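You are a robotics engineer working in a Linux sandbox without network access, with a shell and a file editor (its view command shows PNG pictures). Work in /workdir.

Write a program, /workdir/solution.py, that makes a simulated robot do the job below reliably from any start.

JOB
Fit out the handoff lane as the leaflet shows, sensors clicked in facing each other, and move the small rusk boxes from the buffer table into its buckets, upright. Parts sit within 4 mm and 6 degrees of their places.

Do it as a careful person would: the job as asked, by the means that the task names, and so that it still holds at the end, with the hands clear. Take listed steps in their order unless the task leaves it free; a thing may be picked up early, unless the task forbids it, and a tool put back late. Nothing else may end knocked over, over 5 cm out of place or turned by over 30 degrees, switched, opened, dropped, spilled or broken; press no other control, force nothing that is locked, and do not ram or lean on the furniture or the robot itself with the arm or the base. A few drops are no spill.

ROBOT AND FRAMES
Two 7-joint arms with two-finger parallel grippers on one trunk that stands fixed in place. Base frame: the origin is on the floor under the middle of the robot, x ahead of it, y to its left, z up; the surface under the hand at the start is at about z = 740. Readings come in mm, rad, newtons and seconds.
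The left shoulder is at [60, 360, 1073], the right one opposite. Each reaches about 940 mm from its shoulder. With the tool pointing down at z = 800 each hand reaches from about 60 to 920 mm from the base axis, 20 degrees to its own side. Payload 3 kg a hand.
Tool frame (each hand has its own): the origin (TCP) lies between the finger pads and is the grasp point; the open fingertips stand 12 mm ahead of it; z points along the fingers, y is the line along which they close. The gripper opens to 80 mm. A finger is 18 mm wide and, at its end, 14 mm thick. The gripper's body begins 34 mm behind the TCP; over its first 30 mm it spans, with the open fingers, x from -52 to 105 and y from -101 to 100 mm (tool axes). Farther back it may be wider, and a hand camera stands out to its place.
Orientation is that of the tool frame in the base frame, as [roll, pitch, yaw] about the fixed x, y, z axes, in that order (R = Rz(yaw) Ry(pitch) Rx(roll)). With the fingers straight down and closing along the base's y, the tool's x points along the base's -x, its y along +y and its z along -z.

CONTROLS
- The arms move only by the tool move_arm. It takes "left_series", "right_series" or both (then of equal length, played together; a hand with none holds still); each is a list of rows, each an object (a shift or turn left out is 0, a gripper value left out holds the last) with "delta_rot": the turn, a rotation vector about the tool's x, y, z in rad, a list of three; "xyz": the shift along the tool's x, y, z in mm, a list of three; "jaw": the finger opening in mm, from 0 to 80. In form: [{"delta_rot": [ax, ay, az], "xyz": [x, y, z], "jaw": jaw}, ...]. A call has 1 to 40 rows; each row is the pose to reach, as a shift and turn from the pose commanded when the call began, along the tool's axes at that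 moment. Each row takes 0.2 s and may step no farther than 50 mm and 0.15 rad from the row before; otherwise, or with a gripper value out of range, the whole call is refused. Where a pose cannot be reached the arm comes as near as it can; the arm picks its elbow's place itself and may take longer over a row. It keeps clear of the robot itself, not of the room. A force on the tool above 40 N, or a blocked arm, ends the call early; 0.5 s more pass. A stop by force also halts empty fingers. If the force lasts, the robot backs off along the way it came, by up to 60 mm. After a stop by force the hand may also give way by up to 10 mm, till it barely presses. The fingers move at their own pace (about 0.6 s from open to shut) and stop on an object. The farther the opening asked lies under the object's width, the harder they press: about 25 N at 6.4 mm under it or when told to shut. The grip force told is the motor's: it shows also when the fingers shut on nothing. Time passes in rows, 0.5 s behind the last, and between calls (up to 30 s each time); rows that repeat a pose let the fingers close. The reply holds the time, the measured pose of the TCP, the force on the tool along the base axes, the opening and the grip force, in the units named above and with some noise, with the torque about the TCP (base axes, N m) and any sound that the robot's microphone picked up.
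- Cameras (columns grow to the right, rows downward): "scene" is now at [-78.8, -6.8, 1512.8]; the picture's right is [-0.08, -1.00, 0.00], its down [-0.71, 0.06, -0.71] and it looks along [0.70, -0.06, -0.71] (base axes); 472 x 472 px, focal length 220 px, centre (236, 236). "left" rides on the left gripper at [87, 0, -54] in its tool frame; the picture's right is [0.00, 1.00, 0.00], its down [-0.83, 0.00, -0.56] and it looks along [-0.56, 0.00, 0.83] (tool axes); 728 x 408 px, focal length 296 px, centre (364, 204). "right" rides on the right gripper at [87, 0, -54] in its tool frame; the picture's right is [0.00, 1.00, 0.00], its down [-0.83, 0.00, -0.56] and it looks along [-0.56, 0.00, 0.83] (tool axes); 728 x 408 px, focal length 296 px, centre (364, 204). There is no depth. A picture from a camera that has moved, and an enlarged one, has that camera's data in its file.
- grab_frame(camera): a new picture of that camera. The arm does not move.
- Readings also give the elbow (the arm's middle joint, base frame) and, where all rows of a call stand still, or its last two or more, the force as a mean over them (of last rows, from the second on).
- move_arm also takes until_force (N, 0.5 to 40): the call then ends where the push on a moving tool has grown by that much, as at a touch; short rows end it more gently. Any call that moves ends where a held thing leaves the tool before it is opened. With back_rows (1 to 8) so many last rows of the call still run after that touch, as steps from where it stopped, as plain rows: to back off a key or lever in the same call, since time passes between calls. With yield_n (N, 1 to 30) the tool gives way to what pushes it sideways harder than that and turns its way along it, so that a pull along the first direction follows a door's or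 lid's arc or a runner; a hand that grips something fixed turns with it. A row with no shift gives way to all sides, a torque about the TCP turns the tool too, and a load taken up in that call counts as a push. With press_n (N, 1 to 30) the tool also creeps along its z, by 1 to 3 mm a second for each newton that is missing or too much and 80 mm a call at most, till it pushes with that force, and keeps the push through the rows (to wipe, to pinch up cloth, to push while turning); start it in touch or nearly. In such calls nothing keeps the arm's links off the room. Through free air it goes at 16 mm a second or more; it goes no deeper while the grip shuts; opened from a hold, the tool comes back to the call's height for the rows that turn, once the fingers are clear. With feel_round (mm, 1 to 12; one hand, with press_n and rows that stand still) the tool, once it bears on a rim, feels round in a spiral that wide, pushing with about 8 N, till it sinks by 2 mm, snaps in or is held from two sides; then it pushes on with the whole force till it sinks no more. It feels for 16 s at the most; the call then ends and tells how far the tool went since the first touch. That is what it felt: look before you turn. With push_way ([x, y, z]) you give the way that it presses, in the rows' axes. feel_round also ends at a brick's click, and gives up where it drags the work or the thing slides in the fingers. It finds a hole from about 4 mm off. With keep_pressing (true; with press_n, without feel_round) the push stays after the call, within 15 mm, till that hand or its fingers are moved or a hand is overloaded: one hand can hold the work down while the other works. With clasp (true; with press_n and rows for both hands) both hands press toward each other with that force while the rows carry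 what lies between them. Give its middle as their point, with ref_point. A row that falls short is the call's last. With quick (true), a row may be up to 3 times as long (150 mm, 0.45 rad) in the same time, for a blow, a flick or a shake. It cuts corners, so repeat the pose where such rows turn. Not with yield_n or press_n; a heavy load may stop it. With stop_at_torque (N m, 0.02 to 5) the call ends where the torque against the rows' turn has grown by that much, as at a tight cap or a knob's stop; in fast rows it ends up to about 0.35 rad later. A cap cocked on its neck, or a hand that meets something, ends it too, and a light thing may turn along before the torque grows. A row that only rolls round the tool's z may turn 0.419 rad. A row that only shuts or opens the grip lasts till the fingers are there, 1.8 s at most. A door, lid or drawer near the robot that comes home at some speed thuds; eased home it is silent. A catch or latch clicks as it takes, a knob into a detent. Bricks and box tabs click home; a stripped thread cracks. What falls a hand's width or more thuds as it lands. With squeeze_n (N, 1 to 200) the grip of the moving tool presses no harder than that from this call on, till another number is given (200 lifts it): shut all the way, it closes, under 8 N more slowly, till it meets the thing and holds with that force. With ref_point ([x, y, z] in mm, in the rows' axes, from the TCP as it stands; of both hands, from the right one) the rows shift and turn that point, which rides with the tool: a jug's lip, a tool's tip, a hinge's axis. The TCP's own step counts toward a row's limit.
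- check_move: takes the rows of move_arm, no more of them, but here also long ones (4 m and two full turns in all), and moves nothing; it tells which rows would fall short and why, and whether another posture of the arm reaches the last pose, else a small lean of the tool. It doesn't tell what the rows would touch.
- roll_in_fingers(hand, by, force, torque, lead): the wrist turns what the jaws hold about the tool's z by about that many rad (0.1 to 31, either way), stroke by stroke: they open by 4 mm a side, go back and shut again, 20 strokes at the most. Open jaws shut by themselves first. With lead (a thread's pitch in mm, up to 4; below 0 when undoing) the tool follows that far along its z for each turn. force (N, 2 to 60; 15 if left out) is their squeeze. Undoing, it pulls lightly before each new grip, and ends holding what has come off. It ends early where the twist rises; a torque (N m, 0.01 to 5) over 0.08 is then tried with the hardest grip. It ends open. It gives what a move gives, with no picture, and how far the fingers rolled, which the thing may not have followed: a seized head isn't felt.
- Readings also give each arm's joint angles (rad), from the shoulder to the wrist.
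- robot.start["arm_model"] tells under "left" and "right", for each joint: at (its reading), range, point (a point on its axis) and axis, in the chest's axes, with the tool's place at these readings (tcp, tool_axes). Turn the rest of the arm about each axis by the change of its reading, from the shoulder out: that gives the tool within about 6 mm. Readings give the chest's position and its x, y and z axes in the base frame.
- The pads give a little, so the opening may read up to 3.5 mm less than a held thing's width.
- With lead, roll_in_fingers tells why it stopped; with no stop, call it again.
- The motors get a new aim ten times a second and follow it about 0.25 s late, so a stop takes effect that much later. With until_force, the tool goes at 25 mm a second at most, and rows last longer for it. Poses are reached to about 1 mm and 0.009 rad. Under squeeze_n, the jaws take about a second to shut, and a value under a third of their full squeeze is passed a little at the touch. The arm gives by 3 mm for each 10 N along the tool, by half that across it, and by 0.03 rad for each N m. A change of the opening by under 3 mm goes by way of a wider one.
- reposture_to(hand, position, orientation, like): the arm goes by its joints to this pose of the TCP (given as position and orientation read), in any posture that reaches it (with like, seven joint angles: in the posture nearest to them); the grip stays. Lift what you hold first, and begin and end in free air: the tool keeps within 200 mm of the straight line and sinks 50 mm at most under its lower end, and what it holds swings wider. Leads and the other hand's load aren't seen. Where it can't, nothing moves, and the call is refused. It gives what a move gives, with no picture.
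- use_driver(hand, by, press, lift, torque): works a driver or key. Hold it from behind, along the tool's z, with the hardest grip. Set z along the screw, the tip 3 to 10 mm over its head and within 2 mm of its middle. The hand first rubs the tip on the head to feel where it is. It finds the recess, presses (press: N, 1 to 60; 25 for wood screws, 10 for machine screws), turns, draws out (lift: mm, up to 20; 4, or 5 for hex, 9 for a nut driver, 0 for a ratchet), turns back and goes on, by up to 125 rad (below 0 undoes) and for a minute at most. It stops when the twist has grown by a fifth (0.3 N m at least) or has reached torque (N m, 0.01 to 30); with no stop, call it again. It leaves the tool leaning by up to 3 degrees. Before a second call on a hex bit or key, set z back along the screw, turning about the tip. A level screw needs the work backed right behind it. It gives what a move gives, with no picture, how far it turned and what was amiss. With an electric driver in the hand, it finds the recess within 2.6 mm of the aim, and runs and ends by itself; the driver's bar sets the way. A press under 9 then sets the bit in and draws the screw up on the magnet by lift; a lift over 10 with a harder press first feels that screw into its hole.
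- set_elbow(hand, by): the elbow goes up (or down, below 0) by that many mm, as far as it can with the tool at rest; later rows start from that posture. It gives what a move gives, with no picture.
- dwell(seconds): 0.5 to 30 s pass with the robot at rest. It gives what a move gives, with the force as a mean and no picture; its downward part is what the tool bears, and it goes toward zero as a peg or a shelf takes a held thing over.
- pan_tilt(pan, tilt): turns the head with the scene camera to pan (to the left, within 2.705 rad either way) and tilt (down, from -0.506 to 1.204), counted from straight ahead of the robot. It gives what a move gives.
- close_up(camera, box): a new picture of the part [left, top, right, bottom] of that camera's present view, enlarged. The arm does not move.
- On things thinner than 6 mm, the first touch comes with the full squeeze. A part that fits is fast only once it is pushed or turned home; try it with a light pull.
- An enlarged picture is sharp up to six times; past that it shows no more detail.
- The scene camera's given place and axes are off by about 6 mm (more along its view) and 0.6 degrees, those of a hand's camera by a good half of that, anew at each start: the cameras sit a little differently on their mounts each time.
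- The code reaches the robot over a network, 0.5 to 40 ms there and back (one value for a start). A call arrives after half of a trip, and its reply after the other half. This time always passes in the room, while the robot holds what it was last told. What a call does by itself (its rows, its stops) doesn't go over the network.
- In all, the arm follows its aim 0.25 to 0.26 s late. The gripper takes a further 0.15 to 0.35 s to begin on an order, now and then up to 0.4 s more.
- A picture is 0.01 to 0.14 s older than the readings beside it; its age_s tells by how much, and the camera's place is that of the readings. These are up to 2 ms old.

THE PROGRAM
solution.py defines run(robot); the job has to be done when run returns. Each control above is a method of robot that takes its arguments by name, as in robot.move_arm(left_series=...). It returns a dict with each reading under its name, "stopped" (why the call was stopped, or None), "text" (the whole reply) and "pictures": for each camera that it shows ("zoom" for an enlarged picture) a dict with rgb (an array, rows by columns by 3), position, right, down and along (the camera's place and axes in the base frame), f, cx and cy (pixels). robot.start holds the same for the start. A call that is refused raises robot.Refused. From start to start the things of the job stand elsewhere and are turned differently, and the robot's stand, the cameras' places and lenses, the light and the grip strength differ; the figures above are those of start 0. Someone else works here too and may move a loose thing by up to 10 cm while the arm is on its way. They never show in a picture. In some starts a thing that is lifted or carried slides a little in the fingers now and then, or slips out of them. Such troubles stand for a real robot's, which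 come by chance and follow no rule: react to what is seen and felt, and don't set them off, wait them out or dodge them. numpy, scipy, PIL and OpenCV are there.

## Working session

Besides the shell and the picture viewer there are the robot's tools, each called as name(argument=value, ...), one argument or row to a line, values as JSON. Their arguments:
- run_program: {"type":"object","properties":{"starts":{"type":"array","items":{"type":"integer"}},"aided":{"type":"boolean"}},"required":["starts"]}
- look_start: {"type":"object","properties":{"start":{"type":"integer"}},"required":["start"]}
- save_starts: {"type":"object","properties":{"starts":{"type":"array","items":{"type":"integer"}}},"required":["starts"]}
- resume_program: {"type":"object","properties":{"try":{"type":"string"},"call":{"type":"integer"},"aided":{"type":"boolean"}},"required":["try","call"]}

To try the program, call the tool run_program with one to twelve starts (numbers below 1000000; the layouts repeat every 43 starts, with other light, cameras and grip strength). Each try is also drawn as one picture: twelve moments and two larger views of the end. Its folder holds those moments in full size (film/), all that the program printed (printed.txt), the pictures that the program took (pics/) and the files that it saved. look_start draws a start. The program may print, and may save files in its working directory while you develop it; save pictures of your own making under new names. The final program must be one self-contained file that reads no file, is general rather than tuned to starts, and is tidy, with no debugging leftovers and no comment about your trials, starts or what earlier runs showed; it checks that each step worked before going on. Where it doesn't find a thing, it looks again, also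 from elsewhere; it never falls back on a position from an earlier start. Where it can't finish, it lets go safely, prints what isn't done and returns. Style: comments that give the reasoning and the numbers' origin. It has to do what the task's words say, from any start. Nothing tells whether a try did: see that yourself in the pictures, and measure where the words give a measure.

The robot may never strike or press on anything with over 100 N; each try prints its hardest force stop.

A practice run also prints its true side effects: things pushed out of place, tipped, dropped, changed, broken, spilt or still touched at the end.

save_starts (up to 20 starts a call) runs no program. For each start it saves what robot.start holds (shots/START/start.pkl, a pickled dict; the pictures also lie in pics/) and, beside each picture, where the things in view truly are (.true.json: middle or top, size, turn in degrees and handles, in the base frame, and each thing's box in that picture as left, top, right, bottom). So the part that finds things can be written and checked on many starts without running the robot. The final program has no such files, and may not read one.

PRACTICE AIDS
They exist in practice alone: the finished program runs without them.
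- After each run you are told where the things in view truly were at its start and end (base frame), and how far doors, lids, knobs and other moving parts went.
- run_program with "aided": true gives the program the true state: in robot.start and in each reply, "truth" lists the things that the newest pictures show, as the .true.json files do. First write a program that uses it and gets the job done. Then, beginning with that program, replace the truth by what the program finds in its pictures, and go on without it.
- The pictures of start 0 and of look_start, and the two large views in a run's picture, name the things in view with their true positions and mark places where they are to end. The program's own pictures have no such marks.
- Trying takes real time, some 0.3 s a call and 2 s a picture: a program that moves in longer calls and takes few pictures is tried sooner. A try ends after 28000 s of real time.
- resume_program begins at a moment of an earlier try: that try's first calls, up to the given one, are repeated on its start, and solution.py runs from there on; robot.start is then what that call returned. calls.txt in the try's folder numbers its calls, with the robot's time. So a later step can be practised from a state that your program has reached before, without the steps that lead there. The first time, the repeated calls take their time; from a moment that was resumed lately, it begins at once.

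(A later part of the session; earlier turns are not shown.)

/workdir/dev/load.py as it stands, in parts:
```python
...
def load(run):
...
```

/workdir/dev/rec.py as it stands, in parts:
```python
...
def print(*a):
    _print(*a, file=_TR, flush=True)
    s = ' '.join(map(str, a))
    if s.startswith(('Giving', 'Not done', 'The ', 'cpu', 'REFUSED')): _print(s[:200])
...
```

resume_program(
  try="052_start36",
  call=222,
)

```text
start 36: the program ran to its end; ended at 367 s after 0 calls; force stops 1, the hardest at 40 N; side effects: wh mirror is still touched; picture: runs/054_start36/film.png
truly, at the start (base frame, mm): lane bucket middle [467.0, -221.0, 756.0], turned -22.0 degrees; lane bucket middle [645.0, -244.0, 756.0], turned -91.0 degrees; lane bucket middle [733.0, -246.0, 756.0], turned -98.0 degrees; lane bucket middle [815.0, -316.0, 756.0], turned -92.0 degrees; guide rail middle [628.0, -423.0, 750.0], turned -84.0 degrees; guide rail middle [603.0, -510.0, 750.0], turned -76.0 degrees; small rusk box middle [782.0, 247.0, 817.0], turned -14.0 degrees; small rusk box middle [545.0, 364.0, 817.0], turned 32.0 degrees; small rusk box middle [647.0, 337.0, 817.0], turned -96.0 degrees; small rusk box middle [626.0, 179.0, 817.0], turned -89.0 degrees; small rusk box middle [802.0, 326.0, 817.0], turned 21.0 degrees; small rusk box middle [695.0, 188.0, 817.0], turned -100.0 degrees; small rusk box middle [610.0, 267.0, 817.0], turned -164.0 degrees; small rusk box middle [709.0, 263.0, 817.0], turned -101.0 degrees; small rusk box middle [537.0, 258.0, 817.0], turned 127.0 degrees; small rusk box middle [733.0, 345.0, 817.0], turned -180.0 degrees
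truly, at the end (base frame, mm): lane bucket middle [704.0, -49.0, 796.0], turned -90.0 degrees; lane bucket middle [782.0, -50.0, 796.0], turned 90.0 degrees; lane bucket middle [626.0, -50.0, 796.0], turned -90.0 degrees; lane bucket middle [548.0, -50.0, 796.0], turned -90.0 degrees; guide rail middle [665.0, 37.0, 824.0], turned -90.0 degrees; guide rail middle [666.0, -136.0, 824.0], turned -90.0 degrees; small rusk box middle [782.0, 247.0, 817.0], turned -14.0 degrees; small rusk box middle [545.0, 364.0, 817.0], turned 32.0 degrees; small rusk box middle [647.0, 337.0, 817.0], turned -96.0 degrees; small rusk box middle [626.0, 179.0, 817.0], turned -89.0 degrees; small rusk box middle [802.0, 326.0, 817.0], turned 21.0 degrees; small rusk box middle [695.0, 188.0, 817.0], turned -100.0 degrees; small rusk box middle [610.0, 267.0, 817.0], turned -164.0 degrees; small rusk box middle [709.0, 263.0, 817.0], turned -101.0 degrees; small rusk box middle [537.0, 258.0, 817.0], turned 127.0 degrees; small rusk box middle [733.0, 345.0, 817.0], turned -180.0 degrees
time: 366.9
left_position: [429.5, 559.9, 1065.8]
left_orientation: [-3.14, 0.0, 3.14]
left_contact_force: [0.0, 0.5, -0.4]
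left_moment: [0.01, -0.01, 0.06]
left_grip_width: 79.9
left_grasp_force: 0.0
left_joint angles: [-0.62, -0.382, 0.117, 2.484, 0.052, 1.038, -0.539]
left_elbow: [30.2, 327.4, 1398.6]
right_position: [548.2, -170.7, 851.7]
right_orientation: [3.138, -0.279, -1.571]
right_contact_force: [-4.4, 1.2, 5.5]
right_moment: [0.13, 0.01, 0.05]
right_grip_width: 35.8
right_grasp_force: 24.0
right_joint angles: [0.449, 0.346, -0.026, 2.217, -0.368, 0.735, -0.853]
right_elbow: [226.1, -281.5, 1344.1]
right joints allow a turn about the tool's z of: [3.84, -2.967]
chest position: [-0.1, 0.2, 1073.0]
chest axes: [[1.0, 0.0, 0.0002], [0.0, 1.0, -0.0001], [-0.0002, 0.0001, 1.0]]
head pan, tilt: [0.0, 0.801]
heard: snap
stops so far: 1, the hardest at 40 N
...  -2.967]
chest position: [-0.1, 0.2, 1073.0]
chest axes: [[1.0, 0.0, 0.0002], [0.0, 1.0, -0.0001], [-0.0002, 0.0001, 1.0]]
head pan, tilt: [0.0, 0.801]
heard: snap
stops so far: 1, the hardest at 40 N
```

```bash
cd /workdir && cp solution_052.py solution.py
```

```text
(no output)
```

```bash
cd /workdir && python - <<'E'
for s in (36,33,42,38):
    L=[l.split() for l in open(f'runs/052_start{s}/calls.txt')]
    prev=0; out=[]
    for l in L[:80]:
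        n=int(l[0]); t=float(l[1])
        out.append('%s%s%.1f'%('[%d]'%n if n%10==0 else '',{'move_arm':'','grab_frame':'G','close_up':'Z'}.get(l[3],l[3]+':'),t-prev)); prev=t
    print(s,' '.join(out))
E
sed -n '/^def find_lane/,/^def calibrate/p' src/f_survey.py; python - <<'E'
import json
for s in (36,33,42):
    for c in ('left','right'):
        j=json.load(open(f'/workdir/runs/052_start{s}/pics/000_{c}.json')); print(s,c,j.get('position'))
E
```

```text
36 2.5 2.5 pan_tilt:1.1 G0.0 4.5 G0.0 G0.0 1.8 G0.0 [10]Z0.1 Z0.0 2.3 G0.0 Z0.0 2.6 G0.0 Z0.0 2.7 G0.0 [20]Z0.1 5.1 G0.0 Z0.0 2.6 G0.0 Z0.0 5.3 3.9 G0.0 [30]G0.0 1.9 G0.0 Z0.0 Z0.0 2.8 G0.0 Z0.0 2.3 G0.0 [40]Z0.1 3.1 G0.0 Z0.0 5.6 G0.0 Z0.0 2.6 G0.0 Z0.0 [50]4.9 G0.0 Z0.6 2.4 G0.0 2.5 G0.0 2.6 G0.0 2.9 [60]G0.0 10.3 Z0.0 3.8 Z0.0 5.1 Z0.0 3.8 Z0.0 5.6 [70]G0.0 5.2 3.3 G0.0 3.7 G0.0 7.1 set_elbow:1.1 6.5 G0.0 [80]1.6
33 2.1 2.8 pan_tilt:1.0 G0.0 4.2 G0.1 G0.0 1.9 G0.0 [10]Z0.0 Z0.1 2.7 G0.0 Z0.0 2.4 G0.0 Z0.0 3.1 G0.1 [20]Z0.0 5.5 G0.1 Z0.0 2.5 G0.0 Z0.1 5.0 4.2 G0.0 [30]G0.0 1.9 G0.0 Z0.0 Z0.0 2.8 G0.0 Z0.0 2.4 G0.0 [40]Z0.0 3.2 G0.0 Z0.0 5.6 G0.0 Z0.0 2.6 G0.0 Z0.0 [50]5.0 G0.0 Z0.6 2.4 G0.1 2.5 G0.0 2.8 G0.0 2.9 [60]G0.0 10.7 Z0.0 3.7 Z0.1 5.0 Z0.0 3.8 Z0.0 3.3 [70]2.7 G0.0 2.2 G0.0 3.7 G0.0 6.8 6.7 G0.0 1.6 [80]3.1
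42 2.7 2.7 pan_tilt:1.1 G0.0 4.4 G0.0 G0.1 1.9 G0.0 [10]Z0.0 Z0.0 2.4 G0.0 Z0.0 2.6 G0.0 Z0.0 2.7 G0.0 [20]Z0.1 5.1 G0.0 Z0.1 2.5 G0.0 Z0.0 5.3 3.9 G0.0 [30]G0.1 1.9 G0.0 Z0.0 Z0.0 2.8 G0.0 Z0.0 2.3 G0.0 [40]Z0.1 3.1 G0.0 Z0.1 5.5 G0.0 Z0.0 2.6 G0.0 Z0.0 [50]4.9 G0.0 Z0.5 2.4 G0.0 2.6 G0.0 2.5 G0.0 3.0 [60]G0.0 9.3 Z0.0 3.7 Z0.1 4.9 Z0.0 3.7 Z0.1 5.6 [70]G0.0 5.2 3.3 G0.0 3.8 G0.0 8.1 G0.0 1.5 3.1 [80]1.1
38 2.3 2.8 pan_tilt:1.0 G0.0 4.5 G0.0 G0.0 1.9 G0.0 [10]Z0.0 Z0.1 2.3 G0.0 Z0.1 2.3 G0.0 Z0.1 2.7 G0.0 [20]Z0.0 5.2 G0.0 Z0.0 2.5 G0.1 Z0.0 5.2 4.0 G0.0 [30]G0.0 2.1 G0.0 Z0.0 Z0.0 2.8 G0.0 Z0.0 2.6 G0.0 [40]Z0.0 2.7 G0.1 Z0.0 5.6 G0.0 Z0.0 2.5 G0.1 Z0.0 [50]4.9 G0.1 Z0.6 2.4 G0.0 2.6 G0.0 2.5 G0.0 3.0 [60]G0.0 9.8 Z0.0 2.8 Z0.0 4.8 Z0.0 3.7 Z0.0 3.6 [70]2.9 G0.1 1.9 G0.0 4.0 G0.0 6.7 6.5 G0.0 1.5 [80]3.1
def find_lane(cell):
    """Places the lane to about 20 mm, from its blue-grey belt in the head camera."""
    for arm in cell.arms:   # back and aside, so that they hide none of it
        arm.move(inv(arm.lane) @ arm.waiting)
        cell.parked.add(arm)
    for pan, tilt in ((0, 0.8), (0.3, 0.65), (-0.3, 0.9), (0, 0.6)):
        cell.robot.pan_tilt(pan=pan, tilt=tilt)
        picture = cell.robot.grab_frame(camera="scene")["pictures"]["scene"]
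        camera = pose(picture["position"])
        camera[:3, :3] = np.transpose([picture[axis] for axis in ("right", "down", "along")])
        for score, at in rectangles([View(picture, camera)], (400, 1000, -400, 400), BELT,
                                    (310, 138), "belt", 8, 1):
            if score > 0.4:   # the belt gives 0.5 to 0.8
                for arm in cell.arms:
                    arm.lane = pose((*at[:2, 3], 0), Z * wrapped(2 * turn_of(at)[2]) / 2)
                return
    raise Trouble("the lane is not in sight")


def balance(arm):
    """Takes out the camera's brightness and cast, and the light's. The belt serves as a grey
    card, as it is matt and even; the steel round it mirrors the lamps."""
    view = arm.view()
    belt = view.pixels(surface((-80, 60, -35, 35, BELT, BELT), 10))
    arm.gains = arm.gains * BELT_COLOUR / np.median(sample(view.rgb, belt[None])[0], axis=0)


def find_sockets(cell, arm):
    """Places the lane to about 3 mm, from the two black socket holes in a hand camera."""
    for distance, heading in ((280, 0), (240, 0.4), (330, -0.4)):
        balance(cell.look((-40, 0, BELT), distance, heading, arms=[arm]))
        view = arm.view()
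        holes = [[at[:3, 3] for score, at in rectangles(
            [view], around(x, y, 75), SOCKET_Z, (17, 10.8), "black", 1, 3) if score > 0.55]
            for x, y in SOCKETS]
        for left, right in itertools.product(*holes):
            dx, dy, _ = left - right
            if abs(np.hypot(dx, dy) - 2 * SOCKET_Y) < 12:
                arm.lane = (arm.lane @ pose((left + right) / 2, Z * np.arctan2(-dx, dy))
                            @ pose((-SOCKET_X, 0, -SOCKET_Z)))
                return
    raise Trouble("the %s camera does not find the sockets" % arm.side)


def calibrate(cell, arm):
36 left [448.2, 253.4, 1157.1]
36 right [420.7, -231.2, 1172.2]
33 left [485.1, 377.8, 1114.2]
33 right [511.1, -195.6, 1105.5]
42 left [424.2, 183.2, 1161.5]
42 right [512.9, -220.8, 1108.7]
```

```bash
cd /workdir && sed -n '181,186p' runs/052_start36/calls.txt; printf 'def run(robot):\n    print([l for l in robot.start["text"].split("\\n") if not l.startswith(("left", "chest", "head", "right_j", "right j", "right_e"))])\n' > solution.py
```

```text
181 295.0 s close_up
182 296.4 s move_arm
183 298.9 s move_arm
184 303.6 s move_arm
185 304.9 s move_arm
186 306.4 s move_arm
```

resume_program(
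  try="052_start36",
  call=184,
)

```text
start 36: the program ran to its end; ended at 304 s after 0 calls; force stops 1, the hardest at 40 N; side effects: wh guide1 is still touched; picture: runs/055_start36/film.png
truly, at the start (base frame, mm): lane bucket middle [467.0, -221.0, 756.0], turned -22.0 degrees; lane bucket middle [645.0, -244.0, 756.0], turned -91.0 degrees; lane bucket middle [733.0, -246.0, 756.0], turned -98.0 degrees; lane bucket middle [815.0, -316.0, 756.0], turned -92.0 degrees; guide rail middle [628.0, -423.0, 750.0], turned -84.0 degrees; guide rail middle [603.0, -510.0, 750.0], turned -76.0 degrees; small rusk box middle [782.0, 247.0, 817.0], turned -14.0 degrees; small rusk box middle [545.0, 364.0, 817.0], turned 32.0 degrees; small rusk box middle [647.0, 337.0, 817.0], turned -96.0 degrees; small rusk box middle [626.0, 179.0, 817.0], turned -89.0 degrees; small rusk box middle [802.0, 326.0, 817.0], turned 21.0 degrees; small rusk box middle [695.0, 188.0, 817.0], turned -100.0 degrees; small rusk box middle [610.0, 267.0, 817.0], turned -164.0 degrees; small rusk box middle [709.0, 263.0, 817.0], turned -101.0 degrees; small rusk box middle [537.0, 258.0, 817.0], turned 127.0 degrees; small rusk box middle [733.0, 345.0, 817.0], turned -180.0 degrees
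truly, at the end (base frame, mm): lane bucket middle [704.0, -49.0, 796.0], turned -90.0 degrees; lane bucket middle [782.0, -50.0, 796.0], turned 90.0 degrees; lane bucket middle [626.0, -50.0, 796.0], turned -90.0 degrees; lane bucket middle [548.0, -50.0, 796.0], turned -90.0 degrees; guide rail middle [665.0, 37.0, 824.0], turned -90.0 degrees; guide rail middle [665.0, -136.0, 824.0], turned -90.0 degrees; small rusk box middle [782.0, 247.0, 817.0], turned -14.0 degrees; small rusk box middle [545.0, 364.0, 817.0], turned 32.0 degrees; small rusk box middle [647.0, 337.0, 817.0], turned -96.0 degrees; small rusk box middle [626.0, 179.0, 817.0], turned -89.0 degrees; small rusk box middle [802.0, 326.0, 817.0], turned 21.0 degrees; small rusk box middle [695.0, 188.0, 817.0], turned -100.0 degrees; small rusk box middle [610.0, 267.0, 817.0], turned -164.0 degrees; small rusk box middle [709.0, 263.0, 817.0], turned -101.0 degrees; small rusk box middle [537.0, 258.0, 817.0], turned 127.0 degrees; small rusk box middle [733.0, 345.0, 817.0], turned -180.0 degrees
['time: 303.6', 'right_position: [646.8, -136.2, 839.0]', 'right_orientation: [-3.142, -0.126, -3.14]', 'right_contact_force: [-0.6, -0.9, 0.7]', 'right_mean force: [-0.76, 0.25, 7.47]', 'right_moment: [0.01, -0.08, -0.1]', 'right_grip_width: 16.0', 'right_grasp_force: 23.7', 'the right tool went since the first touch: [0.7, 0.8, -0.1]', 'stops so far: 1, the hardest at 40 N', 'stopped in row 6 (right hand): it sank and bears again, or is held from two sides; the commanded pose is now the measured one']
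```

```bash
cd /workdir && cp solution_052.py solution.py
```

```text
(no output)
```

```bash
cd /workdir && cmp solution.py runs/052_start42/solution.py && cmp solution.py dev/sol.py && echo "solution.py is the clean file of the last batch"; wc -l solution.py; awk 'length>100' solution.py | wc -l; cat runs/052_*/printed.txt | sort | uniq -c; grep -c 'slipped out' runs/052_*/printed.txt; python - <<'E'
import ast,re
src=open('/workdir/solution.py').read(); t=ast.parse(src)
names=[n.name for n in ast.walk(t) if isinstance(n,(ast.FunctionDef,ast.ClassDef))]
for n in t.body:
    if isinstance(n,ast.Assign):
        for x in n.targets: names+=[y.id for y in ast.walk(x) if isinstance(y,ast.Name)]
print('unused:',[n for n in set(names) if len(re.findall(r'\b%s\b'%n,src))<2 and not n.startswith('__')])
E
```

```text
solution.py is the clean file of the last batch
2025 solution.py
0
      2 Setback: a part is not where it was
      1 Setback: no free way for the right hand
      1 Setback: the blue box has slipped out
      4 Setback: the bucket has slipped out
      1 Setback: the left arm fell short (stopped in row 1 (left hand): the held thing left the tool; the commanded pose is now the measured one)
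      1 Setback: the red box does not go in
      3 Setback: the red box has slipped out
      1 Setback: the right arm fell short (stopped in row 1 (right hand): the held thing left the tool; the commanded pose is now the measured one)
      1 Setback: the yellow box has slipped out
     10 The lane is fitted out and filled.
runs/052_start33/printed.txt:0
runs/052_start34/printed.txt:2
runs/052_start35/printed.txt:0
runs/052_start36/printed.txt:2
runs/052_start37/printed.txt:3
runs/052_start38/printed.txt:0
runs/052_start39/printed.txt:0
runs/052_start40/printed.txt:1
runs/052_start41/printed.txt:0
runs/052_start42/printed.txt:1
unused: []
```

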